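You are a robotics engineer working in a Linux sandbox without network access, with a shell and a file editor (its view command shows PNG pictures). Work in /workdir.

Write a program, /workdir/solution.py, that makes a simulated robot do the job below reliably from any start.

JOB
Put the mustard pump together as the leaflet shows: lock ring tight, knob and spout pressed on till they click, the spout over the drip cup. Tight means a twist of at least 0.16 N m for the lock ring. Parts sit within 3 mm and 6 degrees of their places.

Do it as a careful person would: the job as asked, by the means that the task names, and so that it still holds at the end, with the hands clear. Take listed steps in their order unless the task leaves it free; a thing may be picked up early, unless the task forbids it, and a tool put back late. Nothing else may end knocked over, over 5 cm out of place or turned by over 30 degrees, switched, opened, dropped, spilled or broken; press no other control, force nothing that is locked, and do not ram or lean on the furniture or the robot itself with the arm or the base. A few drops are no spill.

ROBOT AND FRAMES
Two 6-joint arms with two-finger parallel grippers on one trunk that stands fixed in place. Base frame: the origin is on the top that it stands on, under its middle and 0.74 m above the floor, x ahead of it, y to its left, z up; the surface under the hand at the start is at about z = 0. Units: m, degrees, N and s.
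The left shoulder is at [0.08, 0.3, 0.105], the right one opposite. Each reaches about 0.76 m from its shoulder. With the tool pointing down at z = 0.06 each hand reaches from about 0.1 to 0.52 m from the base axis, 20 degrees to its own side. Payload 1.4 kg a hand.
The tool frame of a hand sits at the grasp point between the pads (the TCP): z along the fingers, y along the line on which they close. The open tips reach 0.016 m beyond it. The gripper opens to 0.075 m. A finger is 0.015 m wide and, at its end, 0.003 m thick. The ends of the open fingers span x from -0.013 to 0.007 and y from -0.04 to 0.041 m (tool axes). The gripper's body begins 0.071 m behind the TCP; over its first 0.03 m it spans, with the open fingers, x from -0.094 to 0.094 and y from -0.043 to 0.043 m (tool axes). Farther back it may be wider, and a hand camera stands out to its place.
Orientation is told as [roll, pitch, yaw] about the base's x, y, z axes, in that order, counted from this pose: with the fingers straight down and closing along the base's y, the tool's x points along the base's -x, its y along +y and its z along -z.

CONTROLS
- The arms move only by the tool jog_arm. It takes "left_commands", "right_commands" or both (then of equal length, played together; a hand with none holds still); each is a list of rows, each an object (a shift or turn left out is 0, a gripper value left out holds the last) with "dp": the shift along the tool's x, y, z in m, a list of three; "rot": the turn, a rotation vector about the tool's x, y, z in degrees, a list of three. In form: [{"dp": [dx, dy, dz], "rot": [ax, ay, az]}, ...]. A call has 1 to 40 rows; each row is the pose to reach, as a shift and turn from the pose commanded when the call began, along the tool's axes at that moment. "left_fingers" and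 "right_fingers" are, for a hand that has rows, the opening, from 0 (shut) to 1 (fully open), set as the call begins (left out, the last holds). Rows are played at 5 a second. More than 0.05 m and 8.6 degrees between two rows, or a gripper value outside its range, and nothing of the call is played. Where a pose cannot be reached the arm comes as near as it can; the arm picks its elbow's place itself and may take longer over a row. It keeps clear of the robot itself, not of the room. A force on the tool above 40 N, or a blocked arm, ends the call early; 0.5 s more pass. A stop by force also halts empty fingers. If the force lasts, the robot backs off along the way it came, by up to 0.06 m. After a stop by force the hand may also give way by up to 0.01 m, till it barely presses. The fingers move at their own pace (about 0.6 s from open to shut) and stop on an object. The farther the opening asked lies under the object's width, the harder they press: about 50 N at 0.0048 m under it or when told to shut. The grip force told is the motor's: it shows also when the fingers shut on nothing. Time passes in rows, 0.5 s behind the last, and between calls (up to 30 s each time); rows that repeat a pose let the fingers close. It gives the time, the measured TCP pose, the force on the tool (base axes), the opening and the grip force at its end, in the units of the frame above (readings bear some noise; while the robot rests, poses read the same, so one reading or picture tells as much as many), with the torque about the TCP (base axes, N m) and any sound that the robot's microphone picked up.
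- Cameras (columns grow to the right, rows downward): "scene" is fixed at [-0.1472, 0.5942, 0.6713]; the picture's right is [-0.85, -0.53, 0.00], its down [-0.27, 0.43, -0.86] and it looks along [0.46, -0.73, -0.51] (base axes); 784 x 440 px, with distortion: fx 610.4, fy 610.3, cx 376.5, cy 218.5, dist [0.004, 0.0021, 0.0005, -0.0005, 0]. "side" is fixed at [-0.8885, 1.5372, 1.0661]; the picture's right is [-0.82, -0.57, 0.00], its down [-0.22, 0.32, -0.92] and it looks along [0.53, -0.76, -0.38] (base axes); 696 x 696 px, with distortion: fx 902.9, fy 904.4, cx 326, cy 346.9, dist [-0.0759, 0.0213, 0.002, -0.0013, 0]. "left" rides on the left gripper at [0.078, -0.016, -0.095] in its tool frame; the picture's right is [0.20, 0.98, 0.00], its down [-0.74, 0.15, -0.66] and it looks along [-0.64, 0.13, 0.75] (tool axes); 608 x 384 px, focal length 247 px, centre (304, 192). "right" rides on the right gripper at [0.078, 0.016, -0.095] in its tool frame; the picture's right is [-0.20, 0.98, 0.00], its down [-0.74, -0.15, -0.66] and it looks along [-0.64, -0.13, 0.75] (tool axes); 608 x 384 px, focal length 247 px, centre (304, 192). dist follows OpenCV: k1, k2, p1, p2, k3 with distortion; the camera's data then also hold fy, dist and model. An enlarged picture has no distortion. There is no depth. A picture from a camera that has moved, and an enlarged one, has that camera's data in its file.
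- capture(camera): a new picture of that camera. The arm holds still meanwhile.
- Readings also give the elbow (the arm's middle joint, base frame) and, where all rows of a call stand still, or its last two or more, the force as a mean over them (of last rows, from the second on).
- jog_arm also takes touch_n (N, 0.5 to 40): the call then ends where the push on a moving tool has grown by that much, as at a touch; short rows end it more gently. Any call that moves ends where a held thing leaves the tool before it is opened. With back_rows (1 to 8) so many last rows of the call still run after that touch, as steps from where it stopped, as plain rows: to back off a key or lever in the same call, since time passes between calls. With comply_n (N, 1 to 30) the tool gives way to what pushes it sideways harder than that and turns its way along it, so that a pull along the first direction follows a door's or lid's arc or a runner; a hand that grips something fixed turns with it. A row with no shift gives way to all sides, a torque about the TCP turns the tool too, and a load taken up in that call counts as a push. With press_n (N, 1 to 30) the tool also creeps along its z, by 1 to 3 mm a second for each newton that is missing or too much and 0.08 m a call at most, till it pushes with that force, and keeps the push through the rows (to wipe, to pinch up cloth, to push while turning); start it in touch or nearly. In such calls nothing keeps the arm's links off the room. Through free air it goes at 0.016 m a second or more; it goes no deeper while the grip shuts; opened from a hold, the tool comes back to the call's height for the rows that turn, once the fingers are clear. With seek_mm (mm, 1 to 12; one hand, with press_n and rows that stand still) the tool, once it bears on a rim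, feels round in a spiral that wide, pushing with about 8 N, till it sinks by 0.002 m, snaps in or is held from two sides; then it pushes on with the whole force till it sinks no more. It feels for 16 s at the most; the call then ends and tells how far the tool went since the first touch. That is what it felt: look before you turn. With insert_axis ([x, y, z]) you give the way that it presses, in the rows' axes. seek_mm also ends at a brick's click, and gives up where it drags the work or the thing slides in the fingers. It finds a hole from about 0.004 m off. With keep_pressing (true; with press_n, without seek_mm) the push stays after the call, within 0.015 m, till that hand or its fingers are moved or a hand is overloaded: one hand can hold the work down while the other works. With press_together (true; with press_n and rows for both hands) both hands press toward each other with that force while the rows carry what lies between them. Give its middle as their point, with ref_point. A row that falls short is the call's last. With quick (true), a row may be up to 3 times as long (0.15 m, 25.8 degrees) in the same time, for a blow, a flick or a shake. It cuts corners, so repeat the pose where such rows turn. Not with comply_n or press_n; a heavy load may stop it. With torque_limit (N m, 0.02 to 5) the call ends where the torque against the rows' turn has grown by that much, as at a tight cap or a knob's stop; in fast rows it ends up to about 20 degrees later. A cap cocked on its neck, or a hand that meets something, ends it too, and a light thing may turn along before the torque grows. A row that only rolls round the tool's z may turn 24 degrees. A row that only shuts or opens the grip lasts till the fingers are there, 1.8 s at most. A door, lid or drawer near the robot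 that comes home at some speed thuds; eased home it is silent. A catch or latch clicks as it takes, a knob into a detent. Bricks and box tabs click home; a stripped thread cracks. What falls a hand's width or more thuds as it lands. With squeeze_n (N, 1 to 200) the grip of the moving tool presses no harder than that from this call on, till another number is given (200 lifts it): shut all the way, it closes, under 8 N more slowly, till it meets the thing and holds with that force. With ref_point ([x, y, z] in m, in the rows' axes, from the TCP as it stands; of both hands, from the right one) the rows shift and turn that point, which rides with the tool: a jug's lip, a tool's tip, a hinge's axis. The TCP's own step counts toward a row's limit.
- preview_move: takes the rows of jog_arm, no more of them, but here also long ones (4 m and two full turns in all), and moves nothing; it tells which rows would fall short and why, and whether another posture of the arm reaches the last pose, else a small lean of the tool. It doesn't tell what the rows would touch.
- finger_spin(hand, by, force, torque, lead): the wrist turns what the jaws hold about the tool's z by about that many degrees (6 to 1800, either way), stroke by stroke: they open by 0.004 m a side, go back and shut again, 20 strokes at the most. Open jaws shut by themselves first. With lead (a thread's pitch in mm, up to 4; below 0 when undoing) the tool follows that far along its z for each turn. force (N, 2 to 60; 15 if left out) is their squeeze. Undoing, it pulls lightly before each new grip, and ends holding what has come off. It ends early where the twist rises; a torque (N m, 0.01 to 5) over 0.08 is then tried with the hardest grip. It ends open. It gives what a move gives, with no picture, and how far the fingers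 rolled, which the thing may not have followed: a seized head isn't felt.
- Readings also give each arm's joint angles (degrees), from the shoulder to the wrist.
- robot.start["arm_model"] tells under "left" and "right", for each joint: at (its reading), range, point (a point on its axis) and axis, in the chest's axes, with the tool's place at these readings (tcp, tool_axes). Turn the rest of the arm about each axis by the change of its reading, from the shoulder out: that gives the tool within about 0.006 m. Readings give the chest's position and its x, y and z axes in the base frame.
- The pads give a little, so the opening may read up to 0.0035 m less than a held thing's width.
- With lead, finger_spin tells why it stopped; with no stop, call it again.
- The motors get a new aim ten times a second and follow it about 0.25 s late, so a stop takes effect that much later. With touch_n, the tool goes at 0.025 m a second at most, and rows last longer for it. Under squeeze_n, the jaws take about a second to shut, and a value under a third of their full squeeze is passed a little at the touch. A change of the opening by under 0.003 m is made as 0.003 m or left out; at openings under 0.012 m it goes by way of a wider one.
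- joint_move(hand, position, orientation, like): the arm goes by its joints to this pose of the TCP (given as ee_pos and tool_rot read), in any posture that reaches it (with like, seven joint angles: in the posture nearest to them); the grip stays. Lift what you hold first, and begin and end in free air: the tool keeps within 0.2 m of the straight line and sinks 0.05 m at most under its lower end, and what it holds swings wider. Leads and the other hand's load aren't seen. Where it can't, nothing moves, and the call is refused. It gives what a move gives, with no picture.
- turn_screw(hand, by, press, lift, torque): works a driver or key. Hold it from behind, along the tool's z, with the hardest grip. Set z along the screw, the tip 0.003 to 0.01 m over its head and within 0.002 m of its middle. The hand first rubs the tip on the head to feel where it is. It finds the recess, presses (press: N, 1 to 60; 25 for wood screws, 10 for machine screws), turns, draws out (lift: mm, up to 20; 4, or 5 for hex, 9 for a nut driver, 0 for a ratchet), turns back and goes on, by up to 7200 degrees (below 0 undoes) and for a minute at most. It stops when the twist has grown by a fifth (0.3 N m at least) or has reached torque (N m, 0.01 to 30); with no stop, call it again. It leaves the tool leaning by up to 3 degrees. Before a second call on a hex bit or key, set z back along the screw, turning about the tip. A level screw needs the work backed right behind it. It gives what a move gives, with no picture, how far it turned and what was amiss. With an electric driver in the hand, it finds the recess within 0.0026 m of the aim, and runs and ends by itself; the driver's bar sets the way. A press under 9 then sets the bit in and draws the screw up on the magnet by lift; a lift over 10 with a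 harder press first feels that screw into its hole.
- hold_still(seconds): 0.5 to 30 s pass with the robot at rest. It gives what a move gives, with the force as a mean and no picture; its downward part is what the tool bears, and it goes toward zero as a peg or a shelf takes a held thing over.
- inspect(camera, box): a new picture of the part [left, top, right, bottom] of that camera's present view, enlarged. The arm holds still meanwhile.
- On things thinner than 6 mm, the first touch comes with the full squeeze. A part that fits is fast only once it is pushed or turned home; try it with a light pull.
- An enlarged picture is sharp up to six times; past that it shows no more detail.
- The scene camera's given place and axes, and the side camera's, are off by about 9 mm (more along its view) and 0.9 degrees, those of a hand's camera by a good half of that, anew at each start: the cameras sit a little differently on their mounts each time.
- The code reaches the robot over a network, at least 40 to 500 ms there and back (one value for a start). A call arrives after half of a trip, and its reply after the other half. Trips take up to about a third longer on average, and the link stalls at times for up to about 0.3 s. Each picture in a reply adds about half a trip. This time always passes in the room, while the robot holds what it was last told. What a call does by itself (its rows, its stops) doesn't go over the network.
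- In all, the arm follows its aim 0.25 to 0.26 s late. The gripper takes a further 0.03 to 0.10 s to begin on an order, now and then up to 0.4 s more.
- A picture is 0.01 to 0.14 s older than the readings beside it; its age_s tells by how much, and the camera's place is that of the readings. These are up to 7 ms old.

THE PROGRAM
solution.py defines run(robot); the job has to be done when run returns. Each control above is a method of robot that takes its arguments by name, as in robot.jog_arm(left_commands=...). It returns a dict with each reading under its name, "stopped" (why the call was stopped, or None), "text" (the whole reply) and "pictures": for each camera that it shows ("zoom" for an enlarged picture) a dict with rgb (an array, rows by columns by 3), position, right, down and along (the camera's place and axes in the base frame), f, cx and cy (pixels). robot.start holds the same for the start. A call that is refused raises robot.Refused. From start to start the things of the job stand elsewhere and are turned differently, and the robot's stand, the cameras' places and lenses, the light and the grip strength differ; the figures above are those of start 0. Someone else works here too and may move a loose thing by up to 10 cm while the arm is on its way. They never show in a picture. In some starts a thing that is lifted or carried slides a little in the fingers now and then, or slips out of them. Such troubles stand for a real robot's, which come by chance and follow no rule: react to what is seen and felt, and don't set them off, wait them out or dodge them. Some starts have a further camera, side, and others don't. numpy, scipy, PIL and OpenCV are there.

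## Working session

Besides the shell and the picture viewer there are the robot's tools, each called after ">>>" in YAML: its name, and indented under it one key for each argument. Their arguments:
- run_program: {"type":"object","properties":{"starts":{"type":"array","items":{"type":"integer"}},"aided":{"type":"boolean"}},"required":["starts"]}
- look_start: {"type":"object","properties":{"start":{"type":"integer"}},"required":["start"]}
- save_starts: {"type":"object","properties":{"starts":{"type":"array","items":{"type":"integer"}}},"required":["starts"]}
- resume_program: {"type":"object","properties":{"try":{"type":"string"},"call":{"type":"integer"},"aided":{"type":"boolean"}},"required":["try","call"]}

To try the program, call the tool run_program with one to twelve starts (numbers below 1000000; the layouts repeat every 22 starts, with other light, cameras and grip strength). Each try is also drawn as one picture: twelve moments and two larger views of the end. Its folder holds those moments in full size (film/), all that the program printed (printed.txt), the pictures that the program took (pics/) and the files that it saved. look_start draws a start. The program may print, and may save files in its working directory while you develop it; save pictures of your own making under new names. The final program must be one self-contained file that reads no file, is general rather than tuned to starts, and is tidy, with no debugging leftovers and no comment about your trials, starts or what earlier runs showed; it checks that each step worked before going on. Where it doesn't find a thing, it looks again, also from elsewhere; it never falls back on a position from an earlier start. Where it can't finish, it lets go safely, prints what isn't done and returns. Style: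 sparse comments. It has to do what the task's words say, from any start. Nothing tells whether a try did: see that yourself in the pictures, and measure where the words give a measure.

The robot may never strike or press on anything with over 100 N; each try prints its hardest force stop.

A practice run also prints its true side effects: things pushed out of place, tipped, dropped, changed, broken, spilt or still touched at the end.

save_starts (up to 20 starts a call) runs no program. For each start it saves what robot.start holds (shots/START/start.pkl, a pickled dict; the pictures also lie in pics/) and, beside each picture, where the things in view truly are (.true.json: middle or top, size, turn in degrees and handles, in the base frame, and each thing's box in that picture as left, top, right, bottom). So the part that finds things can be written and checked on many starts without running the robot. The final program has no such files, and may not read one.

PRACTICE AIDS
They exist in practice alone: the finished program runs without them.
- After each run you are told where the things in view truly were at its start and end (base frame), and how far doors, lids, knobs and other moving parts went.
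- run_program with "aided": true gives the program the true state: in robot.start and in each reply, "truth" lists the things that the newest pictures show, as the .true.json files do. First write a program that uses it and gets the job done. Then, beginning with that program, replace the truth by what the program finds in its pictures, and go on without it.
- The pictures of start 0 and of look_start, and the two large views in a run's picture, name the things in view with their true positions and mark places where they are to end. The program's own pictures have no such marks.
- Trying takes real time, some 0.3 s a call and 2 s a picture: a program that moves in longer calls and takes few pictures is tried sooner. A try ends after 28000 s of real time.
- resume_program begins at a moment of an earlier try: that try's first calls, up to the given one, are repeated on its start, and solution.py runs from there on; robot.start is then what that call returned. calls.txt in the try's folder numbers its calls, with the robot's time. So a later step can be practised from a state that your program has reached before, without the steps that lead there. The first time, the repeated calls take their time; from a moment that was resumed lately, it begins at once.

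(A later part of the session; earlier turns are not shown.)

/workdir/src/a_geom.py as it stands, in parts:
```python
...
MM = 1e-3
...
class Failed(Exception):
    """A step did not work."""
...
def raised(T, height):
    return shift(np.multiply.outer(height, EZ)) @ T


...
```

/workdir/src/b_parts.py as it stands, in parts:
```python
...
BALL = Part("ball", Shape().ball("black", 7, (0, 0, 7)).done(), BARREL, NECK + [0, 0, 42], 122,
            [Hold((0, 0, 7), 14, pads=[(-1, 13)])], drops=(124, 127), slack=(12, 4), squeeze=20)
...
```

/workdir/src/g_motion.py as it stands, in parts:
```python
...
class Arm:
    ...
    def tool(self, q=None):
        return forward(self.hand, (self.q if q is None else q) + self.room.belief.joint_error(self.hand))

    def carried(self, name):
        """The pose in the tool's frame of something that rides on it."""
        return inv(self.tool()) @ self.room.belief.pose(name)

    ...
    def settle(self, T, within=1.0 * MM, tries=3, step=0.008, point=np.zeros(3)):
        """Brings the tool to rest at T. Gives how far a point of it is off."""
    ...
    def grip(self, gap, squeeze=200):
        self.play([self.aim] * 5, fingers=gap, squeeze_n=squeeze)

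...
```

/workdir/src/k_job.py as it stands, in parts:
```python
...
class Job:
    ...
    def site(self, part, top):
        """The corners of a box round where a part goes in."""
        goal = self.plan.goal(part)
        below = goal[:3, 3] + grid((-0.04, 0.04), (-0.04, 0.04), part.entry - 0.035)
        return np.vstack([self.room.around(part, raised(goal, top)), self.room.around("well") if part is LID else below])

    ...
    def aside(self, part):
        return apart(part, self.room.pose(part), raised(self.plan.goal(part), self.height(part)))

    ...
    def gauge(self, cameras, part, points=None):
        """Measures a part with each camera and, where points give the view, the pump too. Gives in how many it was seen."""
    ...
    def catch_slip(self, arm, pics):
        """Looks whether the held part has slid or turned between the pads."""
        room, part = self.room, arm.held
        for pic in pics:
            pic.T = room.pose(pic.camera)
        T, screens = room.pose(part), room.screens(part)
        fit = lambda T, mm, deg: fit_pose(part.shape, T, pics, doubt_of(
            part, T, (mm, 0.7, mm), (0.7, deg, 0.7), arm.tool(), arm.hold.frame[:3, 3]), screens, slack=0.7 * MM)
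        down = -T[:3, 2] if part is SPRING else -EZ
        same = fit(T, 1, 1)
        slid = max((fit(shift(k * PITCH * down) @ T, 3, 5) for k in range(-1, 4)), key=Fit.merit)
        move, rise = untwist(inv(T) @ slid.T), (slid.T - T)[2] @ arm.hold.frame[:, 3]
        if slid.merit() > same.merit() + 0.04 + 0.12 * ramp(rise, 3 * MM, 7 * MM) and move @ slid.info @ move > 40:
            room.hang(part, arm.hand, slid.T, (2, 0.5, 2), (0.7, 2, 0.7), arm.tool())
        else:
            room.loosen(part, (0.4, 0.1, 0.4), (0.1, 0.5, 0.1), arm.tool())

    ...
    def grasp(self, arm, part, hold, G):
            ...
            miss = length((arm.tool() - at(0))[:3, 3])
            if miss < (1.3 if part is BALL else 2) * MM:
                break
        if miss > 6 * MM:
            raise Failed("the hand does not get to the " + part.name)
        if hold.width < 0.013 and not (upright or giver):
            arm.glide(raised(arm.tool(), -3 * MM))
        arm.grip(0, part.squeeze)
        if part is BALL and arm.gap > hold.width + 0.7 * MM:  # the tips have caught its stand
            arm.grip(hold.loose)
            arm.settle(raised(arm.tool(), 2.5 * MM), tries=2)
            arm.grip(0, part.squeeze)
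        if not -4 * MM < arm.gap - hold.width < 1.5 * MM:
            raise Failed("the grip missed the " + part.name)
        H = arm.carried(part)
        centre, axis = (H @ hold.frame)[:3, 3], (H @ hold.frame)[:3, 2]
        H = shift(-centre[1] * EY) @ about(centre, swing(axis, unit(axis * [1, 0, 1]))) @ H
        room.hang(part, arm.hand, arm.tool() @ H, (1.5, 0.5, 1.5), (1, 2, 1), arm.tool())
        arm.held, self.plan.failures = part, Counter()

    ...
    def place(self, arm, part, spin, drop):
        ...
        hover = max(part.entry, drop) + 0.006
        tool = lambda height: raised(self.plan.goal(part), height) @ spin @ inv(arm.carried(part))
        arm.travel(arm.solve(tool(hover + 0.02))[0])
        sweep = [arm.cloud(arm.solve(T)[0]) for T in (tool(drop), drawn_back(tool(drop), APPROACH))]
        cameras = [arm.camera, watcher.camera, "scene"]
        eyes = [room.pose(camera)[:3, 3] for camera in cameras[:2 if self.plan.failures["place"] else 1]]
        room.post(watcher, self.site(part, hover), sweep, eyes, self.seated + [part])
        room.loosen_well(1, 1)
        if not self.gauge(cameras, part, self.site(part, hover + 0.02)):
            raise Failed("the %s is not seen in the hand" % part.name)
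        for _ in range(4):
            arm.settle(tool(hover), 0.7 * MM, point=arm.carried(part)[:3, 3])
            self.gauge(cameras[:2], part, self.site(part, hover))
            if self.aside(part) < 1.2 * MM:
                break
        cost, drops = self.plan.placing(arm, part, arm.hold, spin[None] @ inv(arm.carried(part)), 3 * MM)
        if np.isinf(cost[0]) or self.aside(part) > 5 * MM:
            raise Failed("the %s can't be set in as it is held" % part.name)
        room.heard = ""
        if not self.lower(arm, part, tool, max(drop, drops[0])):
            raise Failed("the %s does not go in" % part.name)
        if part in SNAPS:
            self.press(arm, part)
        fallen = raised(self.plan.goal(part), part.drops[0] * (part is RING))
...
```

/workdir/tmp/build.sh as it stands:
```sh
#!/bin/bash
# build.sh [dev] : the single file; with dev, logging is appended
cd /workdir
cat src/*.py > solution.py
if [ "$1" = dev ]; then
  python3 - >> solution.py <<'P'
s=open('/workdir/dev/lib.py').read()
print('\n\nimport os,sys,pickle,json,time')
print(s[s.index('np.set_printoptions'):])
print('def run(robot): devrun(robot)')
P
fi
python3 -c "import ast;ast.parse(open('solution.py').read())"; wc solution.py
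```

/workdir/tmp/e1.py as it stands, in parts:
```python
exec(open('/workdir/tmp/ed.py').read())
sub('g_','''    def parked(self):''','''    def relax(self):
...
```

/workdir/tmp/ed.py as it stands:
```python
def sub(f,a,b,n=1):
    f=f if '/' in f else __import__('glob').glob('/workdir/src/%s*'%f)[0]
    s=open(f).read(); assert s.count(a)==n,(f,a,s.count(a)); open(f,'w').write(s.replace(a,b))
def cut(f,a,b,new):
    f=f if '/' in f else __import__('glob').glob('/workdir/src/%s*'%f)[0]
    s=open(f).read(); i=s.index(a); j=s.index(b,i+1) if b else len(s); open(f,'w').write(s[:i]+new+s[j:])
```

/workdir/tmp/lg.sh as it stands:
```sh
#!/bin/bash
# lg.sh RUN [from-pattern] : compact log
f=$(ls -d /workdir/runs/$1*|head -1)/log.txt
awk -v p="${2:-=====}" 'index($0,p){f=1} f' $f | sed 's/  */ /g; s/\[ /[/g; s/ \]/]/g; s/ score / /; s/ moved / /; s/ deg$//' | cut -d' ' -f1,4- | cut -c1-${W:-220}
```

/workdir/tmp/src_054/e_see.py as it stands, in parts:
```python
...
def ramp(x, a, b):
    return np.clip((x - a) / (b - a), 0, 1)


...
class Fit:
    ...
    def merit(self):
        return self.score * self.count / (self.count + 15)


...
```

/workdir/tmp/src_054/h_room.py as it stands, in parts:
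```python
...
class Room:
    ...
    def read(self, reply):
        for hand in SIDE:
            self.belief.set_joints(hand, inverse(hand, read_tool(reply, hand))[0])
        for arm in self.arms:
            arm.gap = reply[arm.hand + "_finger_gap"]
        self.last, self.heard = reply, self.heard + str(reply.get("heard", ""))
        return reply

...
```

View /workdir/tmp/m.jpg

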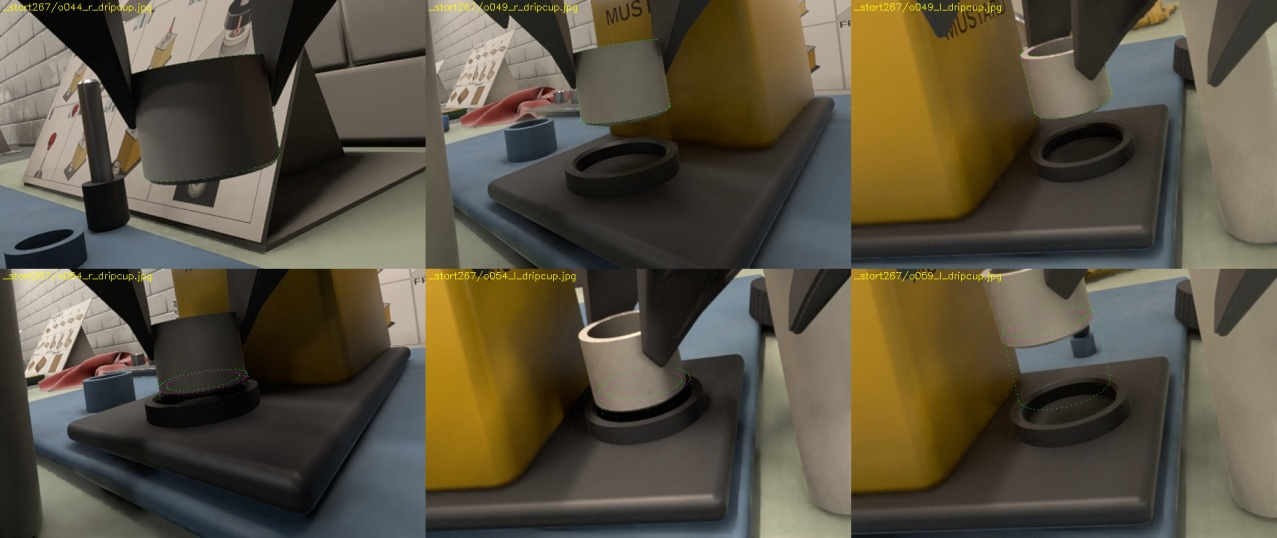

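```bash
cd /workdir; python3 - <<'P'
exec(open('/workdir/tmp/ed.py').read())
sub('k_','''        if slid.merit() > same.merit() + 0.04 + 0.12 * ramp(rise, 3 * MM, 7 * MM) and move @ slid.info @ move > 40:
''','''        better = slid.merit() - same.merit() > 0.04 + 0.12 * ramp(rise, 3 * MM, 7 * MM)
        if better and slid.score > 0.45 and move @ slid.info @ move > 40:
''')
sub('k_','''        if not self.gauge(cameras, part, self.site(part, hover + 0.02)):
            raise Failed("the %s is not seen in the hand" % part.name)
        for _ in range(4):
            arm.settle(tool(hover), 0.7 * MM, point=arm.carried(part)[:3, 3])
            self.gauge(cameras[:2], part, self.site(part, hover))
            if self.aside(part) < 1.2 * MM:
                break
''','''        seen = self.gauge(cameras, part, self.site(part, hover + 0.02))
        for _ in range(4 if seen else 0):
            arm.settle(tool(hover), 0.7 * MM, point=arm.carried(part)[:3, 3])
            seen = self.gauge(cameras[:2], part, self.site(part, hover))
            if seen and self.aside(part) < 1.2 * MM:
                break
        if not seen:
            raise Failed("the %s is not seen in the hand" % part.name)
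''')
P
grep -n "def merit" -A6 src/e_see.py; for s in 269; do W=200 tmp/lg.sh 064_start$s | awk '{n=substr($1,2)+0} n>=160&&n<=205' | head -40; done
```

```text
121:    def merit(self):
122-        return self.score * self.count / (self.count + 15)
123-
124-
125-def search_pose(shape, T, pics, cov, things, rng):
126-    """The twist within cov under which the outline meets the most edges."""
127-    rows = []
#160 grip r 53.3 0.0
#161 glide r z 226.0 [-0.6 -0.09 1.89] F [-2.0, -0.6, -1.7] T [-0.02, 0.01, 0.03]
#164 obs r:lid 0.65/191 0.9 | l:well 0.85/25 0.6 | l:lid 0.72/256 0.6 | s:well 0.86/70 0.3 | s:lid 0.71/218 0.4 | r:arrel 0.77/109 1.2 | l:arrel 0.90/100 0.4 | s:arrel 0.68/53 0.2
#164 SITS True aside 0.6 h -0.1
#164 SITS True aside 0.6 h -0.1
#164 DONE barrel [17.8 -0.1 35.5] yaw -0.0 lean 0.1 None
#164 SAVED s_barrel
#164 ===== ball
#164 GRASP ball right 0 tilt 30 [230.0 -329.6 23.5] yaw -2.0 lean 0.0
#165 travel r [-35 -29 135 68 59 -82] [-3.12 -0.84 -1.11]
#170 obs r:well 0.62/207 4.0 | WIDEN | r:board 0.70/265 2.4 | r:well 0.57/196 0.6 | s:well 0.76/290 0.5 | s:lid 0.73/234 0.4 | s:arrel 0.74/68 0.1 | r:ball 0.93/73 2.0 | s:ball 0.64/100 0.5
#170 settle r [2.93 -0.5 2.55] off [-0.1 0.1 -0.2 -0.1 -0.4 -0.3]
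#172 obs r:ball 0.97/78 1.3
#172 settle r [0.15 0.28 -0.8] off [-0. 0. -0.2 -0.1 -0.3 -0.3]
#174 obs r:ball 0.91/86 0.4
#174 grip r 15.8 17.3
#175 grip r 24.8 0.0
#176 settle r [-0.47 0.42 -0.59] off [-0. 0.2 -0.4 -0. -0.3 -0.3]
#177 grip r 15.8 16.7
#177 TROUBLE Failed the grip missed the ball None
#181 grip r 24.8 0.0
#182 glide r z 84.9 [-1.05 0.92 -1.48] F [0.3, 1.7, 0.1] T [-0.01, 0.04, -0.06]
#183 obs r:ball 0.99/73 1.9
#183 GRASP ball right 0 tilt 22 [232.5 -328.7 22.5] yaw -1.9 lean 0.0
#185 travel r [3 -37 138 60 104 42] [-0.16 -0.09 0.84]
#190 obs r:well 0.58/61 2.2 | r:board 0.62/122 0.5 | r:well 0.60/60 0.2 | s:well 0.80/292 0.3 | s:lid 0.74/234 0.3 | s:arrel 0.74/68 0.0 | r:ball 0.92/74 1.3 | s:ball 0.82/60 0.8
#190 settle r [-1.62 0.01 -2.01] off [0. -0.1 0. -0.2 0. -0.1]
#192 obs r:ball 0.94/76 1.9
#192 settle r [0.8 -0.02 0.3] off [-0.1 -0.3 0.1 -0.2 0.1 -0.2]
#195 obs r:ball 0.94/77 2.4
#195 settle r [-1.07 0.17 -0.85] off [-0.3 -0.2 -0.1 -0.2 0. -0.3]
#197 obs r:ball 0.96/77 1.2
#197 settle r [0.25 0.69 0.4] off [-0.3 -0.2 -0. -0.2 0. -0.4]
#199 obs r:ball 0.96/75 0.4
#199 grip r 15.8 18.3
#200 grip r 24.8 0.1
#202 settle r [1.14 -1. 0.77] off [-0.3 -0.1 -0.1 -0.2 0. -0.3]
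#203 grip r 12.6 18.3
#204 glide r z 88.5 [0.64 -1.29 0.28] F [-1.3, -0.4, -1.5] T [0.01, -0.03, -0.03]
#205 obs r:ball 1.00/44 0.5
```

```bash
cd /workdir; python3 - <<'P'
exec(open('/workdir/tmp/ed.py').read())
sub('k_','''        if part is BALL and arm.gap > hold.width + 0.7 * MM:  # the tips have caught its stand
            arm.grip(hold.loose)
            arm.settle(raised(arm.tool(), 2.5 * MM), tries=2)
            arm.grip(0, part.squeeze)
''','''        for _ in range(2):
            if part is BALL and arm.gap > hold.width + 0.7 * MM:  # the tips have caught its stand
                arm.grip(hold.loose)
                arm.settle(raised(arm.tool(), 2.5 * MM), tries=2)
                arm.grip(0, part.squeeze)
''')
P
W=170 tmp/lg.sh 060_start259 | awk '{n=substr($1,2)+0} n>=150&&n<=212' | grep -v ' obs '; grep -H REACH runs/0[456]*/log.txt | cut -c6-200 | head -30
```

```text
#150 lower aside 0.6 h 13.4 end 0.0
#151 glide r z 167.0 [0.63 -0.01 -0.5] F [-1.9, -0.7, -4.1] T [0.02, -0.06, -0.02]
#152 glide r z 162.0 [0.39 0.19 5.4] F [-0.5, -0.7, 0.1] T [-0.09, 0.17, -0.02]
#152 lowered True aside 1.0 h 1.2
#154 grip r 55.2 0.0
#155 glide r z 213.7 [2.81 0.13 -0.59] F [1.1, 1.1, 1.1] T [0.01, -0.02, -0.02]
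#158 SITS True aside 0.9 h -0.5
#158 SITS True aside 0.9 h -0.5
#158 DONE lid [0.6 0.1 121.5] yaw -0.3 lean 0.2 None
#158 SAVED s_lid
#158 ===== barrel
#158 GRASP barrel right 0 tilt 22 [222.3 68.2 15.7] yaw -113.1 lean 87.0
#160 travel r [98 40 68 76 111 -54] [-1.7 2.23 -0.84]
#165 settle r [-0.58 -1.38 -3.96] off [-0. -0.1 -0.1 -0.1 0.3 -0.] dq [0. 0.4 0.1 -0. 0. 0.1] q [97. 40. 73. 71. 111. -55.] [0.6, -1.2, -1.6]
#167 REACH arm can: row 3 (row 3: the arm would meet the robot's body; short by 0.004 m and 0.0 degrees)
#167 TROUBLE Stopped the right arm was stopped: out of reach None
#172 grip r 58.2 0.1
#173 glide r z 80.4 [0.98 -1.63 -2.53] F [1.3, -2.7, -1.7] T [0.03, -0.02, -0.03]
#174 GRASP barrel right 0 tilt 22 [223.4 66.8 16.5] yaw -112.9 lean 87.4
#175 travel r [99 39 69 76 111 -54] [0.14 -0.58 -6.68]
#180 settle r [-1.88 0.26 -0.53] off [-0.1 -0.6 -0.1 0.1 -0.1 -0.1]
#182 REACH arm can: row 5 (row 5: the arm would meet the robot's body; short by 0.004 m and 0.0 degrees)
#182 TROUBLE Stopped the right arm was stopped: out of reach None
#187 grip r 58.2 0.1
#188 glide r z 80.5 [1.75 -1.96 -5.65] F [1.3, -1.8, -2.5] T [0.03, 0.01, 0.02]
#189 GRASP barrel right 0 tilt 23 [223.0 66.8 16.5] yaw -112.9 lean 87.3
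#190 travel r [99 24 90 56 110 -55] [1.17 0.03 -4.59]
#195 settle r [-1.99 -0.32 4.74] off [-0. -0.1 -0.2 0.1 -0.1 -0.] dq [0.2 -0.5 0.2 -0.1 0.1 0.1] q [98. 25. 93. 51. 110. -56.] [0.3, -2.5, -0.7]
#198 settle r [-0.69 -2.63 -1.53] off [-0.1 0. -0.2 -0.1 -0.1 -0.1]
#201 settle r [0.59 -1.18 -1.13] off [-0.2 -0.1 -0.3 -0.2 -0.1 -0.1]
#204 settle r [0.55 -0.74 -1.4] off [-0.1 -0.2 -0.4 -0.3 -0.2 -0.1]
#206 grip r 40.7 52.6
#207 glide r z 75.8 [0.37 -0.09 -0.53] F [-0.4, -0.5, -1.9] T [-0.01, -0.03, 0.02]
#208 SAVED s_held208
#208 ONWARD place 2.7
#210 travel r [25 -28 112 21 93 3] [-3.88 -1.53 4.79]
#210 travel l [54 -15 124 14 86 -68] [0. 0. 0.]
044_start15/log.txt:#374 t918 c69 REACH arm can: row 13 (row 13: joint 4 at its end (1 is at the shoulder); short by 0.015 m and 3.0 degrees)
047_start122/log.txt:#237 t582 c69 REACH arm can: row 4 (row 4: the arm would meet the robot's body; short by 0.003 m and 0.0 degrees)
047_start122/log.txt:#249 t602 c71 REACH arm can: row 1 (row 1: the arm would meet the robot's body; short by 0.011 m and 1.0 degrees)
047_start122/log.txt:#258 t615 c74 REACH arm can: row 4 (row 4: the arm would meet the robot's body; short by 0.004 m and 0.0 degrees)
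050_start171/log.txt:#160 t407 c48 REACH arm can: row 4 (row 4: the arm would meet the robot's body; short by 0.006 m and 0.0 degrees)
053_start28/log.txt:#281 t682 c89 REACH rm can: row 5 (row 5: the arm would meet the robot's body; short by 0.006 m and 0.0 degrees)
056_start219/log.txt:#534 t1123 c88 REACH arm can: row 5 (row 5: joint 4 at its end (1 is at the shoulder); short by 0.007 m and 0.0 degrees)
060_start259/log.txt:#167 t358 c63 REACH arm can: row 3 (row 3: the arm would meet the robot's body; short by 0.004 m and 0.0 degrees)
060_start259/log.txt:#182 t376 c67 REACH arm can: row 5 (row 5: the arm would meet the robot's body; short by 0.004 m and 0.0 degrees)
```

```bash
cd /workdir; tmp/build.sh; cp solution.py tmp/good_065.py; tmp/build.sh dev
```

```text
  2327  15288 120349 solution.py
  2454  15917 130092 solution.py
```

>>> run_program:
  starts: [273,275,277,279,280,282,283,284]

```text
start 273: the program ran to its end; ended at 1048 s after 540 calls; force stops 0; side effects: none; picture: runs/065_start273/film.png
truly, at the start (base frame, m): drip cup middle [0.472, -0.321, 0.028], turned 80.0 degrees; pump lid middle [0.343, 0.032, 0.029], turned 89.0 degrees; pump barrel middle [0.288, -0.095, 0.076], turned -46.0 degrees; valve ball middle [0.24, -0.32, 0.03], turned 90.0 degrees; pump spring middle [0.34, -0.08, 0.057], turned -90.0 degrees; pump plunger middle [0.449, -0.259, 0.052], turned -85.0 degrees; lock ring middle [0.25, -0.53, 0.018], turned 111.0 degrees; pump knob middle [0.279, -0.438, 0.028], turned -59.0 degrees; pump spout middle [0.434, -0.511, 0.016], turned -81.0 degrees; red napkin middle [0.431, 0.276, 0.018], its own corners [[0.449, 0.269, 0.008], [0.483, 0.195, 0.01], [0.409, 0.161, 0.001], [0.329, 0.378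, 0.001]], 33% lying open; mustard well middle [0.29, -0.205, 0.077], turned -90.0 degrees; blue drying board middle [0.325, -0.205, 0.019], turned -90.0 degrees; blue peg tin middle [0.22, 0.34, 0.015], turned -90.0 degrees; clothes peg middle [0.21, 0.245, 0.006], turned -90.0 degrees; pump leaflet middle [0.615, -0.197, 0.133], turned -90.0 degrees; green fry carton middle [0.32, 0.54, 0.012], turned -90.0 degrees
truly, at the end (base frame, m): drip cup middle [0.221, -0.204, 0.04], turned -23.0 degrees; pump lid middle [0.325, -0.205, 0.151], turned -91.0 degrees; pump barrel middle [0.343, -0.205, 0.112], turned -82.0 degrees; valve ball middle [0.343, -0.205, 0.061], turned 44.0 degrees; pump spring middle [0.343, -0.205, 0.104], turned -82.0 degrees; pump plunger middle [0.344, -0.205, 0.189], turned -138.0 degrees; lock ring middle [0.343, -0.206, 0.169], turned 157.0 degrees; pump knob middle [0.344, -0.205, 0.233], turned 8.0 degrees; pump spout middle [0.253, -0.204, 0.19], turned -92.0 degrees; yellow t-shirt middle [0.291, -0.682, 0.032], its own corners (two of the hem, then the upper outer ends) [[0.295, -0.761, 0.001], [0.287, -0.689, 0.001], [0.389, -0.633, 0.001], [0.214, -0.737, 0.001]], the middle of its top edge [0.313, -0.598, 0.005], 21% lying open; green fry carton middle [0.32, 0.54, 0.012], turned -90.0 degrees; box leaflet middle [0.569, 0.89, 0.133], turned -90.0 degrees; blue peg tin middle [0.22, 0.34, 0.015], turned -90.0 degrees; red napkin middle [0.431, 0.276, 0.018], its own corners [[0.449, 0.269, 0.008], [0.483, 0.195, 0.01], [0.409, 0.161, 0.001], [0.329, 0.378, 0.001]], 33% lying open; mustard well middle [0.29, -0.205, 0.077], turned -90.0 degrees; blue drying board middle [0.325, -0.205, 0.019], turned -90.0 degrees
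truly, parts that move: pizza box left lid wing turns from 90 (shut) to 0 (open) degrees: 0 at the start, 0 to 0 on the way, 0 at the end; pizza box lid flap turns from 90 (shut) to 0 (open) degrees: 0 at the start, 0 to 0 on the way, 0 at the end; pizza box lid turns from 90 (shut) to 0 (open) degrees: 0 at the start, 0 to 0 on the way, 0 at the end; pizza box right lid wing turns from 90 (shut) to 0 (open) degrees: 0 at the start, 0 to 0 on the way, 0 at the end
left []

start 275: the program ran to its end; ended at 1264 s after 536 calls; force stops 0; side effects: none; picture: runs/065_start275/film.png
truly, at the start (base frame, m): drip cup middle [0.369, -0.346, 0.028], turned -22.0 degrees; pump lid middle [0.458, 0.055, 0.029], turned -99.0 degrees; pump barrel middle [0.297, -0.036, 0.076], turned -107.0 degrees; valve ball middle [0.29, -0.32, 0.03], turned 90.0 degrees; pump spring middle [0.39, -0.08, 0.057], turned -90.0 degrees; pump plunger middle [0.503, -0.055, 0.052], turned -145.0 degrees; lock ring middle [0.217, -0.352, 0.021], turned -81.0 degrees; pump knob middle [0.503, -0.364, 0.028], turned -71.0 degrees; pump spout middle [0.528, -0.179, 0.016], turned 11.0 degrees; red napkin middle [0.481, 0.276, 0.018], its own corners [[0.499, 0.269, 0.008], [0.533, 0.195, 0.01], [0.459, 0.161, 0.001], [0.379, 0.378, 0.001]], 33% lying open; blue peg tin middle [0.27, 0.34, 0.015], turned -90.0 degrees; clothes peg middle [0.26, 0.245, 0.006], turned -90.0 degrees; mustard well middle [0.34, -0.206, 0.077], turned -90.0 degrees; blue drying board middle [0.375, -0.205, 0.019], turned -90.0 degrees; green fry carton middle [0.37, 0.54, 0.012], turned -90.0 degrees; yellow t-shirt middle [0.341, -0.682, 0.032], its own corners (two of the hem, then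 the upper outer ends) [[0.345, -0.761, 0.001], [0.337, -0.689, 0.001], [0.439, -0.633, 0.001], [0.264, -0.737, 0.001]], the middle of its top edge [0.363, -0.598, 0.005], 21% lying open
truly, at the end (base frame, m): drip cup middle [0.271, -0.206, 0.04], turned -12.0 degrees; pump lid middle [0.376, -0.205, 0.151], turned -90.0 degrees; pump barrel middle [0.394, -0.205, 0.112], turned -137.0 degrees; valve ball middle [0.394, -0.205, 0.061], turned 137.0 degrees; pump spring middle [0.394, -0.206, 0.104], turned -67.0 degrees; pump plunger middle [0.395, -0.205, 0.189], turned -156.0 degrees; lock ring middle [0.394, -0.205, 0.169], turned 159.0 degrees; pump knob middle [0.395, -0.205, 0.233], turned -40.0 degrees; pump spout middle [0.304, -0.205, 0.19], turned -91.0 degrees; yellow t-shirt middle [0.341, -0.682, 0.032], its own corners (two of the hem, then the upper outer ends) [[0.345, -0.761, 0.001], [0.337, -0.689, 0.001], [0.439, -0.633, 0.001], [0.264, -0.737, 0.001]], the middle of its top edge [0.363, -0.598, 0.005], 21% lying open; blue peg tin middle [0.27, 0.34, 0.015], turned -90.0 degrees; red napkin middle [0.481, 0.276, 0.018], its own corners [[0.499, 0.269, 0.008], [0.533, 0.195, 0.01], [0.459, 0.161, 0.001], [0.379, 0.378, 0.001]], 33% lying open; mustard well middle [0.34, -0.206, 0.077], turned -90.0 degrees; clothes peg middle [0.26, 0.245, 0.006], turned -90.0 degrees; blue drying board middle [0.375, -0.205, 0.019], turned -90.0 degrees
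truly, parts that move: pizza box left lid wing turns from 90 (shut) to 0 (open) degrees: 0 at the start, 0 to 0 on the way, 0 at the end; pizza box lid turns from 90 (shut) to 0 (open) degrees: 0 at the start, 0 to 0 on the way, 0 at the end; pizza box left back ear turns from 90 (shut) to 0 (open) degrees: 0 at the start, 0 to 0 on the way, 0 at the end; pizza box lid flap turns from 90 (shut) to 0 (open) degrees: 0 at the start, 0 to 0 on the way, 0 at the end
Trying the spout again: the spout does not go in
left []

start 277: the program ran to its end; ended at 1219 s after 548 calls; force stops 0; side effects: none; picture: runs/065_start277/film.png
truly, at the start (base frame, m): drip cup middle [0.446, -0.484, 0.028], turned -54.0 degrees; pump lid middle [0.383, 0.036, 0.029], turned -2.0 degrees; pump barrel middle [0.242, -0.005, 0.076], turned -34.0 degrees; valve ball middle [0.29, -0.32, 0.03], turned 90.0 degrees; pump spring middle [0.39, -0.08, 0.057], turned -90.0 degrees; pump plunger middle [0.371, -0.395, 0.052], turned 107.0 degrees; lock ring middle [0.204, -0.377, 0.018], turned -34.0 degrees; pump knob middle [0.44, -0.399, 0.028], turned -118.0 degrees; pump spout middle [0.523, -0.448, 0.02], turned 0.0 degrees; red napkin middle [0.481, 0.276, 0.018], its own corners [[0.499, 0.269, 0.008], [0.533, 0.195, 0.01], [0.459, 0.161, 0.001], [0.379, 0.378, 0.001]], 33% lying open; blue peg tin middle [0.27, 0.34, 0.015], turned -90.0 degrees; clothes peg middle [0.26, 0.245, 0.006], turned -90.0 degrees; yellow t-shirt middle [0.341, -0.682, 0.032], its own corners (two of the hem, then the upper outer ends) [[0.345, -0.761, 0.001], [0.337, -0.689, 0.001], [0.439, -0.633, 0.001], [0.264, -0.737, 0.001]], the middle of its top edge [0.363, -0.598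, 0.005], 21% lying open; green fry carton middle [0.37, 0.54, 0.012], turned -90.0 degrees; red fry carton middle [0.21, 0.54, 0.012], turned -90.0 degrees; pizza box lid flap middle [0.285, 0.625, 0.002], turned to 0.0 degrees (shut 90.0, open 0.0)
truly, at the end (base frame, m): drip cup middle [0.271, -0.206, 0.04], turned -23.0 degrees; pump lid middle [0.375, -0.205, 0.151], turned -90.0 degrees; pump barrel middle [0.394, -0.205, 0.112], turned -88.0 degrees; pump spring middle [0.394, -0.204, 0.104], turned -79.0 degrees; pump plunger middle [0.394, -0.205, 0.189], turned 149.0 degrees; lock ring middle [0.393, -0.205, 0.169], turned 175.0 degrees; pump knob middle [0.394, -0.205, 0.232], turned -88.0 degrees; pump spout middle [0.303, -0.205, 0.19], turned -90.0 degrees; green fry carton middle [0.37, 0.54, 0.012], turned -90.0 degrees; yellow t-shirt middle [0.341, -0.682, 0.032], its own corners (two of the hem, then the upper outer ends) [[0.345, -0.761, 0.001], [0.337, -0.689, 0.001], [0.439, -0.633, 0.001], [0.264, -0.737, 0.001]], the middle of its top edge [0.363, -0.598, 0.005], 21% lying open; pizza box lid flap middle [0.285, 0.625, 0.002], turned to 0.0 degrees (shut 90.0, open 0.0); pizza box left lid wing middle [0.393, 0.735, 0.002], turned to 0.0 degrees (shut 90.0, open 0.0); red fry carton middle [0.21, 0.54, 0.012], turned -90.0 degrees; pizza box lid middle [0.285, 0.738, 0.002], turned to 0.0 degrees (shut 90.0, open 0.0); blue peg tin middle [0.27, 0.34, 0.015], turned -90.0 degrees; pizza box right lid wing middle [0.177, 0.735, 0.002], turned to 0.0 degrees (shut 90.0, open 0.0)
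truly, parts that move: pizza box lid flap turns from 90 (shut) to 0 (open) degrees: 0 at the start, 0 to 0 on the way, 0 at the end; pizza box left lid wing turns from 90 (shut) to 0 (open) degrees: 0 at the start, 0 to 0 on the way, 0 at the end; pizza box lid turns from 90 (shut) to 0 (open) degrees: 0 at the start, 0 to 0 on the way, 0 at the end; pizza box right lid wing turns from 90 (shut) to 0 (open) degrees: 0 at the start, 0 to 0 on the way, 0 at the end
Trying the spout again: the right arm was stopped: stopped in row 13 (right hand): the held thing left the tool; the commanded pose is now the measured one
Trying the spout again: the grip missed the spout
left []

start 279: the program ran to its end; ended at 1175 s after 520 calls; force stops 0; side effects: none; picture: runs/065_start279/film.png
truly, at the start (base frame, m): drip cup middle [0.445, -0.365, 0.028], turned -44.0 degrees; pump lid middle [0.345, 0.037, 0.029], turned 165.0 degrees; pump barrel middle [0.152, -0.066, 0.064], turned -124.0 degrees; valve ball middle [0.24, -0.32, 0.03], turned 90.0 degrees; pump spring middle [0.34, -0.08, 0.057], turned -90.0 degrees; pump plunger middle [0.354, -0.416, 0.052], turned -159.0 degrees; lock ring middle [0.189, -0.394, 0.024], turned 26.0 degrees; pump knob middle [0.444, -0.588, 0.016], turned 99.0 degrees; pump spout middle [0.338, -0.375, 0.051], turned -90.0 degrees; red napkin middle [0.431, 0.276, 0.018], its own corners [[0.449, 0.269, 0.008], [0.483, 0.195, 0.01], [0.409, 0.161, 0.001], [0.329, 0.378, 0.001]], 33% lying open; blue peg tin middle [0.22, 0.34, 0.015], turned -90.0 degrees; yellow t-shirt middle [0.291, -0.682, 0.032], its own corners (two of the hem, then the upper outer ends) [[0.295, -0.761, 0.001], [0.287, -0.689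, 0.001], [0.389, -0.633, 0.001], [0.214, -0.737, 0.001]], the middle of its top edge [0.313, -0.598, 0.005], 21% lying open; clothes peg middle [0.21, 0.245, 0.006], turned -90.0 degrees; green fry carton middle [0.32, 0.54, 0.012], turned -90.0 degrees; mustard well middle [0.29, -0.205, 0.077], turned -90.0 degrees; blue drying board middle [0.325, -0.205, 0.019], turned -90.0 degrees
truly, at the end (base frame, m): drip cup middle [0.22, -0.204, 0.04], turned -153.0 degrees; pump lid middle [0.325, -0.205, 0.151], turned -91.0 degrees; pump barrel middle [0.342, -0.205, 0.112], turned 153.0 degrees; valve ball middle [0.342, -0.205, 0.061], turned 116.0 degrees; pump spring middle [0.342, -0.205, 0.104], turned -81.0 degrees; pump plunger middle [0.342, -0.205, 0.189], turned -140.0 degrees; lock ring middle [0.343, -0.205, 0.169], turned -19.0 degrees; pump knob middle [0.342, -0.205, 0.232], turned 75.0 degrees; pump spout middle [0.252, -0.204, 0.19], turned -91.0 degrees; green fry carton middle [0.32, 0.54, 0.012], turned -90.0 degrees; yellow t-shirt middle [0.291, -0.682, 0.032], its own corners (two of the hem, then the upper outer ends) [[0.295, -0.761, 0.001], [0.287, -0.689, 0.001], [0.389, -0.633, 0.001], [0.214, -0.737, 0.001]], the middle of its top edge [0.313, -0.598, 0.005], 21% lying open; red napkin middle [0.431, 0.276, 0.018], its own corners [[0.449, 0.269, 0.008], [0.483, 0.195, 0.01], [0.409, 0.161, 0.001], [0.329, 0.378, 0.001]], 33% lying open; blue peg tin middle [0.22, 0.34, 0.015], turned -90.0 degrees; mustard well middle [0.29, -0.205, 0.077], turned -90.0 degrees; clothes peg middle [0.21, 0.245, 0.006], turned -90.0 degrees
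truly, parts that move: pizza box left lid wing turns from 90 (shut) to 0 (open) degrees: 0 at the start, 0 to 0 on the way, 0 at the end; pizza box lid flap turns from 90 (shut) to 0 (open) degrees: 0 at the start, 0 to 0 on the way, 0 at the end; pizza box lid turns from 90 (shut) to 0 (open) degrees: 0 at the start, 0 to 0 on the way, 0 at the end; pizza box left back ear turns from 90 (shut) to 0 (open) degrees: 0 at the start, 0 to 0 on the way, 0 at the end
left []

start 280: the program ran to its end; ended at 1138 s after 501 calls; force stops 0; side effects: none; picture: runs/065_start280/film.png
truly, at the start (base frame, m): drip cup middle [0.436, -0.447, 0.028], turned -142.0 degrees; pump lid middle [0.437, 0.055, 0.029], turned -90.0 degrees; pump barrel middle [0.26, 0.051, 0.076], turned 116.0 degrees; valve ball middle [0.29, -0.27, 0.03], turned 90.0 degrees; pump spring middle [0.39, -0.03, 0.057], turned -90.0 degrees; pump plunger middle [0.483, -0.193, 0.052], turned 67.0 degrees; lock ring middle [0.214, -0.344, 0.02], turned 101.0 degrees; pump knob middle [0.449, -0.325, 0.028], turned 104.0 degrees; pump spout middle [0.357, -0.337, 0.021], turned -28.0 degrees; red napkin middle [0.481, 0.326, 0.018], its own corners [[0.499, 0.319, 0.008], [0.533, 0.245, 0.01], [0.459, 0.211, 0.001], [0.379, 0.428, 0.001]], 33% lying open; mustard well middle [0.34, -0.155, 0.077], turned -90.0 degrees; clothes peg middle [0.26, 0.295, 0.006], turned -90.0 degrees; blue drying board middle [0.375, -0.155, 0.019], turned -90.0 degrees; blue peg tin middle [0.27, 0.39, 0.015], turned -90.0 degrees; pump leaflet middle [0.656, -0.151, 0.133], turned -90.0 degrees; green fry carton middle [0.37, 0.59, 0.012], turned -90.0 degrees
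truly, at the end (base frame, m): drip cup middle [0.271, -0.155, 0.04], turned -47.0 degrees; pump lid middle [0.375, -0.155, 0.151], turned -91.0 degrees; pump barrel middle [0.394, -0.155, 0.112], turned 84.0 degrees; pump spring middle [0.395, -0.154, 0.104], turned -81.0 degrees; pump plunger middle [0.394, -0.155, 0.189], turned 53.0 degrees; lock ring middle [0.393, -0.155, 0.169], turned -5.0 degrees; pump knob middle [0.394, -0.154, 0.232], turned 131.0 degrees; pump spout middle [0.303, -0.154, 0.19], turned -90.0 degrees; yellow t-shirt middle [0.341, -0.632, 0.032], its own corners (two of the hem, then the upper outer ends) [[0.345, -0.711, 0.001], [0.337, -0.639, 0.001], [0.439, -0.583, 0.001], [0.264, -0.687, 0.001]], the middle of its top edge [0.363, -0.548, 0.005], 21% lying open; green fry carton middle [0.37, 0.59, 0.012], turned -90.0 degrees; pizza box lid flap middle [0.285, 0.675, 0.002], turned to 0.0 degrees (shut 90.0, open 0.0); red fry carton middle [0.21, 0.59, 0.012], turned -90.0 degrees; pizza box left lid wing middle [0.393, 0.785, 0.002], turned to 0.0 degrees (shut 90.0, open 0.0); blue peg tin middle [0.27, 0.39, 0.015], turned -90.0 degrees; pizza box lid middle [0.285, 0.788, 0.002], turned to 0.0 degrees (shut 90.0, open 0.0); red napkin middle [0.481, 0.326, 0.018], its own corners [[0.499, 0.319, 0.008], [0.533, 0.245, 0.01], [0.459, 0.211, 0.001], [0.379, 0.428, 0.001]], 33% lying open
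truly, parts that move: pizza box lid flap turns from 90 (shut) to 0 (open) degrees: 0 at the start, 0 to 0 on the way, 0 at the end; pizza box left lid wing turns from 90 (shut) to 0 (open) degrees: 0 at the start, 0 to 0 on the way, 0 at the end; pizza box lid turns from 90 (shut) to 0 (open) degrees: 0 at the start, 0 to 0 on the way, 0 at the end
left []

start 282: the program ran to its end; ended at 1037 s after 485 calls; force stops 0; side effects: none; picture: runs/065_start282/film.png
truly, at the start (base frame, m): drip cup middle [0.391, -0.31, 0.028], turned -108.0 degrees; pump lid middle [0.373, 0.069, 0.029], turned -54.0 degrees; pump barrel middle [0.194, -0.011, 0.076], turned 136.0 degrees; valve ball middle [0.24, -0.32, 0.03], turned 90.0 degrees; pump spring middle [0.34, -0.08, 0.057], turned -90.0 degrees; pump plunger middle [0.444, -0.056, 0.052], turned -147.0 degrees; lock ring middle [0.153, -0.409, 0.018], turned 33.0 degrees; pump knob middle [0.285, -0.496, 0.028], turned -68.0 degrees; pump spout middle [0.297, -0.413, 0.021], turned -66.0 degrees; red napkin middle [0.431, 0.276, 0.018], its own corners [[0.449, 0.269, 0.008], [0.483, 0.195, 0.01], [0.409, 0.161, 0.001], [0.329, 0.378, 0.001]], 33% lying open; blue peg tin middle [0.22, 0.34, 0.015], turned -90.0 degrees; yellow t-shirt middle [0.291, -0.682, 0.032], its own corners (two of the hem, then the upper outer ends) [[0.295, -0.761, 0.001], [0.287, -0.689, 0.001], [0.389, -0.633, 0.001], [0.214, -0.737, 0.001]], the middle of its top edge [0.313, -0.598, 0.005], 21% lying open; clothes peg middle [0.21, 0.245, 0.006], turned -90.0 degrees; green fry carton middle [0.32, 0.54, 0.012], turned -90.0 degrees; red fry carton middle [0.16, 0.54, 0.012], turned -90.0 degrees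; mustard well middle [0.29, -0.205, 0.077], turned -90.0 degrees
truly, at the end (base frame, m): drip cup middle [0.22, -0.204, 0.04], turned 141.0 degrees; pump lid middle [0.325, -0.206, 0.151], turned -91.0 degrees; pump barrel middle [0.342, -0.206, 0.112], turned 84.0 degrees; valve ball middle [0.343, -0.206, 0.061], turned 62.0 degrees; pump spring middle [0.343, -0.206, 0.104], turned -85.0 degrees; pump plunger middle [0.343, -0.206, 0.189], turned -149.0 degrees; lock ring middle [0.343, -0.206, 0.169], turned -109.0 degrees; pump knob middle [0.343, -0.206, 0.232], turned -9.0 degrees; pump spout middle [0.253, -0.204, 0.19], turned -91.0 degrees; green fry carton middle [0.32, 0.54, 0.012], turned -90.0 degrees; yellow t-shirt middle [0.291, -0.682, 0.032], its own corners (two of the hem, then the upper outer ends) [[0.295, -0.761, 0.001], [0.287, -0.689, 0.001], [0.389, -0.633, 0.001], [0.214, -0.737, 0.001]], the middle of its top edge [0.313, -0.598, 0.005], 21% lying open; pizza box left lid wing middle [0.343, 0.735, 0.002], turned to 0.0 degrees (shut 90.0, open 0.0); pizza box lid flap middle [0.235, 0.625, 0.002], turned to 0.0 degrees (shut 90.0, open 0.0); pizza box lid middle [0.235, 0.738, 0.002], turned to 0.0 degrees (shut 90.0, open 0.0); red fry carton middle [0.16, 0.54, 0.012], turned -90.0 degrees; pizza box left back ear middle [0.353, 0.857, 0.002], turned to 0.0 degrees (shut 90.0, open 0.0)
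truly, parts that move: pizza box left lid wing turns from 90 (shut) to 0 (open) degrees: 0 at the start, 0 to 0 on the way, 0 at the end; pizza box lid flap turns from 90 (shut) to 0 (open) degrees: 0 at the start, 0 to 0 on the way, 0 at the end; pizza box lid turns from 90 (shut) to 0 (open) degrees: 0 at the start, 0 to 0 on the way, 0 at the end; pizza box left back ear turns from 90 (shut) to 0 (open) degrees: 0 at the start, 0 to 0 on the way, 0 at the end
left []

start 283: the program ran to its end; ended at 1178 s after 481 calls; force stops 0; side effects: none; picture: runs/065_start283/film.png
truly, at the start (base frame, m): drip cup middle [0.509, -0.401, 0.028], turned -115.0 degrees; pump lid middle [0.38, 0.026, 0.029], turned 59.0 degrees; pump barrel middle [0.235, -0.078, 0.076], turned 140.0 degrees; valve ball middle [0.29, -0.32, 0.03], turned 90.0 degrees; pump spring middle [0.39, -0.08, 0.057], turned -90.0 degrees; pump plunger middle [0.524, -0.17, 0.052], turned -106.0 degrees; lock ring middle [0.216, -0.334, 0.021], turned 101.0 degrees; pump knob middle [0.326, -0.495, 0.028], turned -46.0 degrees; pump spout middle [0.487, -0.12, 0.021], turned -142.0 degrees; red napkin middle [0.481, 0.276, 0.018], its own corners [[0.499, 0.269, 0.008], [0.533, 0.195, 0.01], [0.459, 0.161, 0.001], [0.379, 0.378, 0.001]], 33% lying open; blue peg tin middle [0.27, 0.34, 0.015], turned -90.0 degrees; clothes peg middle [0.26, 0.245, 0.006], turned -90.0 degrees; mustard well middle [0.34, -0.206, 0.077], turned -89.0 degrees; blue drying board middle [0.375, -0.205, 0.019], turned -90.0 degrees; green fry carton middle [0.37, 0.54, 0.012], turned -90.0 degrees; yellow t-shirt middle [0.341, -0.682, 0.032], its own corners (two of the hem, then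 the upper outer ends) [[0.345, -0.761, 0.001], [0.337, -0.689, 0.001], [0.439, -0.633, 0.001], [0.264, -0.737, 0.001]], the middle of its top edge [0.363, -0.598, 0.005], 21% lying open
truly, at the end (base frame, m): drip cup middle [0.271, -0.206, 0.04], turned -105.0 degrees; pump lid middle [0.376, -0.205, 0.151], turned -90.0 degrees; pump barrel middle [0.394, -0.206, 0.112], turned 91.0 degrees; valve ball middle [0.394, -0.206, 0.061], turned -31.0 degrees; pump spring middle [0.394, -0.205, 0.104], turned -91.0 degrees; pump plunger middle [0.395, -0.205, 0.189], turned -76.0 degrees; lock ring middle [0.394, -0.205, 0.169], turned -37.0 degrees; pump knob middle [0.395, -0.205, 0.232], turned 3.0 degrees; pump spout middle [0.303, -0.205, 0.19], turned -90.0 degrees; green fry carton middle [0.37, 0.54, 0.012], turned -90.0 degrees; yellow t-shirt middle [0.341, -0.682, 0.032], its own corners (two of the hem, then the upper outer ends) [[0.345, -0.761, 0.001], [0.337, -0.689, 0.001], [0.439, -0.633, 0.001], [0.264, -0.737, 0.001]], the middle of its top edge [0.363, -0.598, 0.005], 21% lying open; pizza box lid flap middle [0.285, 0.625, 0.002], turned to 0.0 degrees (shut 90.0, open 0.0); red fry carton middle [0.21, 0.54, 0.012], turned -90.0 degrees; pizza box lid middle [0.285, 0.738, 0.002], turned to 0.0 degrees (shut 90.0, open 0.0); pizza box right lid wing middle [0.177, 0.735, 0.002], turned to 0.0 degrees (shut 90.0, open 0.0); blue peg tin middle [0.27, 0.34, 0.015], turned -90.0 degrees
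truly, parts that move: pizza box lid flap turns from 90 (shut) to 0 (open) degrees: 0 at the start, 0 to 0 on the way, 0 at the end; pizza box lid turns from 90 (shut) to 0 (open) degrees: 0 at the start, 0 to 0 on the way, 0 at the end; pizza box right lid wing turns from 90 (shut) to 0 (open) degrees: 0 at the start, 0 to 0 on the way, 0 at the end; pizza box left lid wing turns from 90 (shut) to 0 (open) degrees: 0 at the start, 0 to 0 on the way, 0 at the end
left []

start 284: the program ran to its end; ended at 1377 s after 620 calls; force stops 0; side effects: none; picture: runs/065_start284/film.png
truly, at the start (base frame, m): drip cup middle [0.504, -0.308, 0.028], turned 34.0 degrees; pump lid middle [0.464, 0.144, 0.029], turned 156.0 degrees; pump barrel middle [0.31, 0.076, 0.076], turned -174.0 degrees; valve ball middle [0.29, -0.22, 0.03], turned 90.0 degrees; pump spring middle [0.39, 0.02, 0.057], turned -90.0 degrees; pump plunger middle [0.49, -0.11, 0.052], turned -103.0 degrees; lock ring middle [0.263, -0.383, 0.024], turned 109.0 degrees; pump knob middle [0.389, -0.42, 0.018], turned -25.0 degrees; pump spout middle [0.407, -0.27, 0.021], turned -54.0 degrees; red napkin middle [0.481, 0.376, 0.018], its own corners [[0.499, 0.369, 0.008], [0.533, 0.295, 0.01], [0.459, 0.261, 0.001], [0.379, 0.478, 0.001]], 33% lying open; clothes peg middle [0.26, 0.345, 0.006], turned -90.0 degrees; mustard well middle [0.34, -0.105, 0.077], turned -90.0 degrees; blue peg tin middle [0.27, 0.44, 0.015], turned -90.0 degrees; blue drying board middle [0.375, -0.105, 0.019], turned -90.0 degrees; yellow t-shirt middle [0.341, -0.582, 0.032], its own corners (two of the hem, then the upper outer ends) [[0.345, -0.661, 0.001], [0.337, -0.589, 0.001],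 [0.439, -0.533, 0.001], [0.264, -0.637, 0.001]], the middle of its top edge [0.363, -0.498, 0.005], 21% lying open; pump leaflet middle [0.66, -0.105, 0.133], turned -90.0 degrees
truly, at the end (base frame, m): drip cup middle [0.281, -0.077, 0.04], turned -86.0 degrees; pump lid middle [0.384, -0.095, 0.151], turned -100.0 degrees; pump barrel middle [0.401, -0.097, 0.112], turned 169.0 degrees; valve ball middle [0.401, -0.097, 0.061], turned 119.0 degrees; pump spring middle [0.401, -0.097, 0.104], turned -97.0 degrees; pump plunger middle [0.402, -0.097, 0.189], turned -106.0 degrees; lock ring middle [0.402, -0.098, 0.169], turned 154.0 degrees; pump knob middle [0.402, -0.097, 0.233], turned 151.0 degrees; pump spout middle [0.313, -0.082, 0.19], turned -99.0 degrees; yellow t-shirt middle [0.341, -0.582, 0.032], its own corners (two of the hem, then the upper outer ends) [[0.345, -0.661, 0.001], [0.337, -0.589, 0.001], [0.439, -0.533, 0.001], [0.264, -0.637, 0.001]], the middle of its top edge [0.363, -0.498, 0.005], 21% lying open; green fry carton middle [0.37, 0.64, 0.012], turned -90.0 degrees; red fry carton middle [0.21, 0.64, 0.012], turned -90.0 degrees; pizza box lid flap middle [0.285, 0.725, 0.002], turned to 0.0 degrees (shut 90.0, open 0.0); blue peg tin middle [0.27, 0.44, 0.015], turned -90.0 degrees; red napkin middle [0.481, 0.376, 0.018], its own corners [[0.499, 0.369, 0.008], [0.533, 0.295, 0.01], [0.459, 0.261, 0.001], [0.379, 0.478, 0.001]], 33% lying open; pizza box left lid wing middle [0.393, 0.835, 0.002], turned to 0.0 degrees (shut 90.0, open 0.0)
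truly, parts that move: pizza box lid flap turns from 90 (shut) to 0 (open) degrees: 0 at the start, 0 to 0 on the way, 0 at the end; pizza box left lid wing turns from 90 (shut) to 0 (open) degrees: 0 at the start, 0 to 0 on the way, 0 at the end
Trying the lid again: the lid is not where it was
Trying the lid again: the well is not where it was
Trying the barrel again: the barrel is not where it was
left []
```

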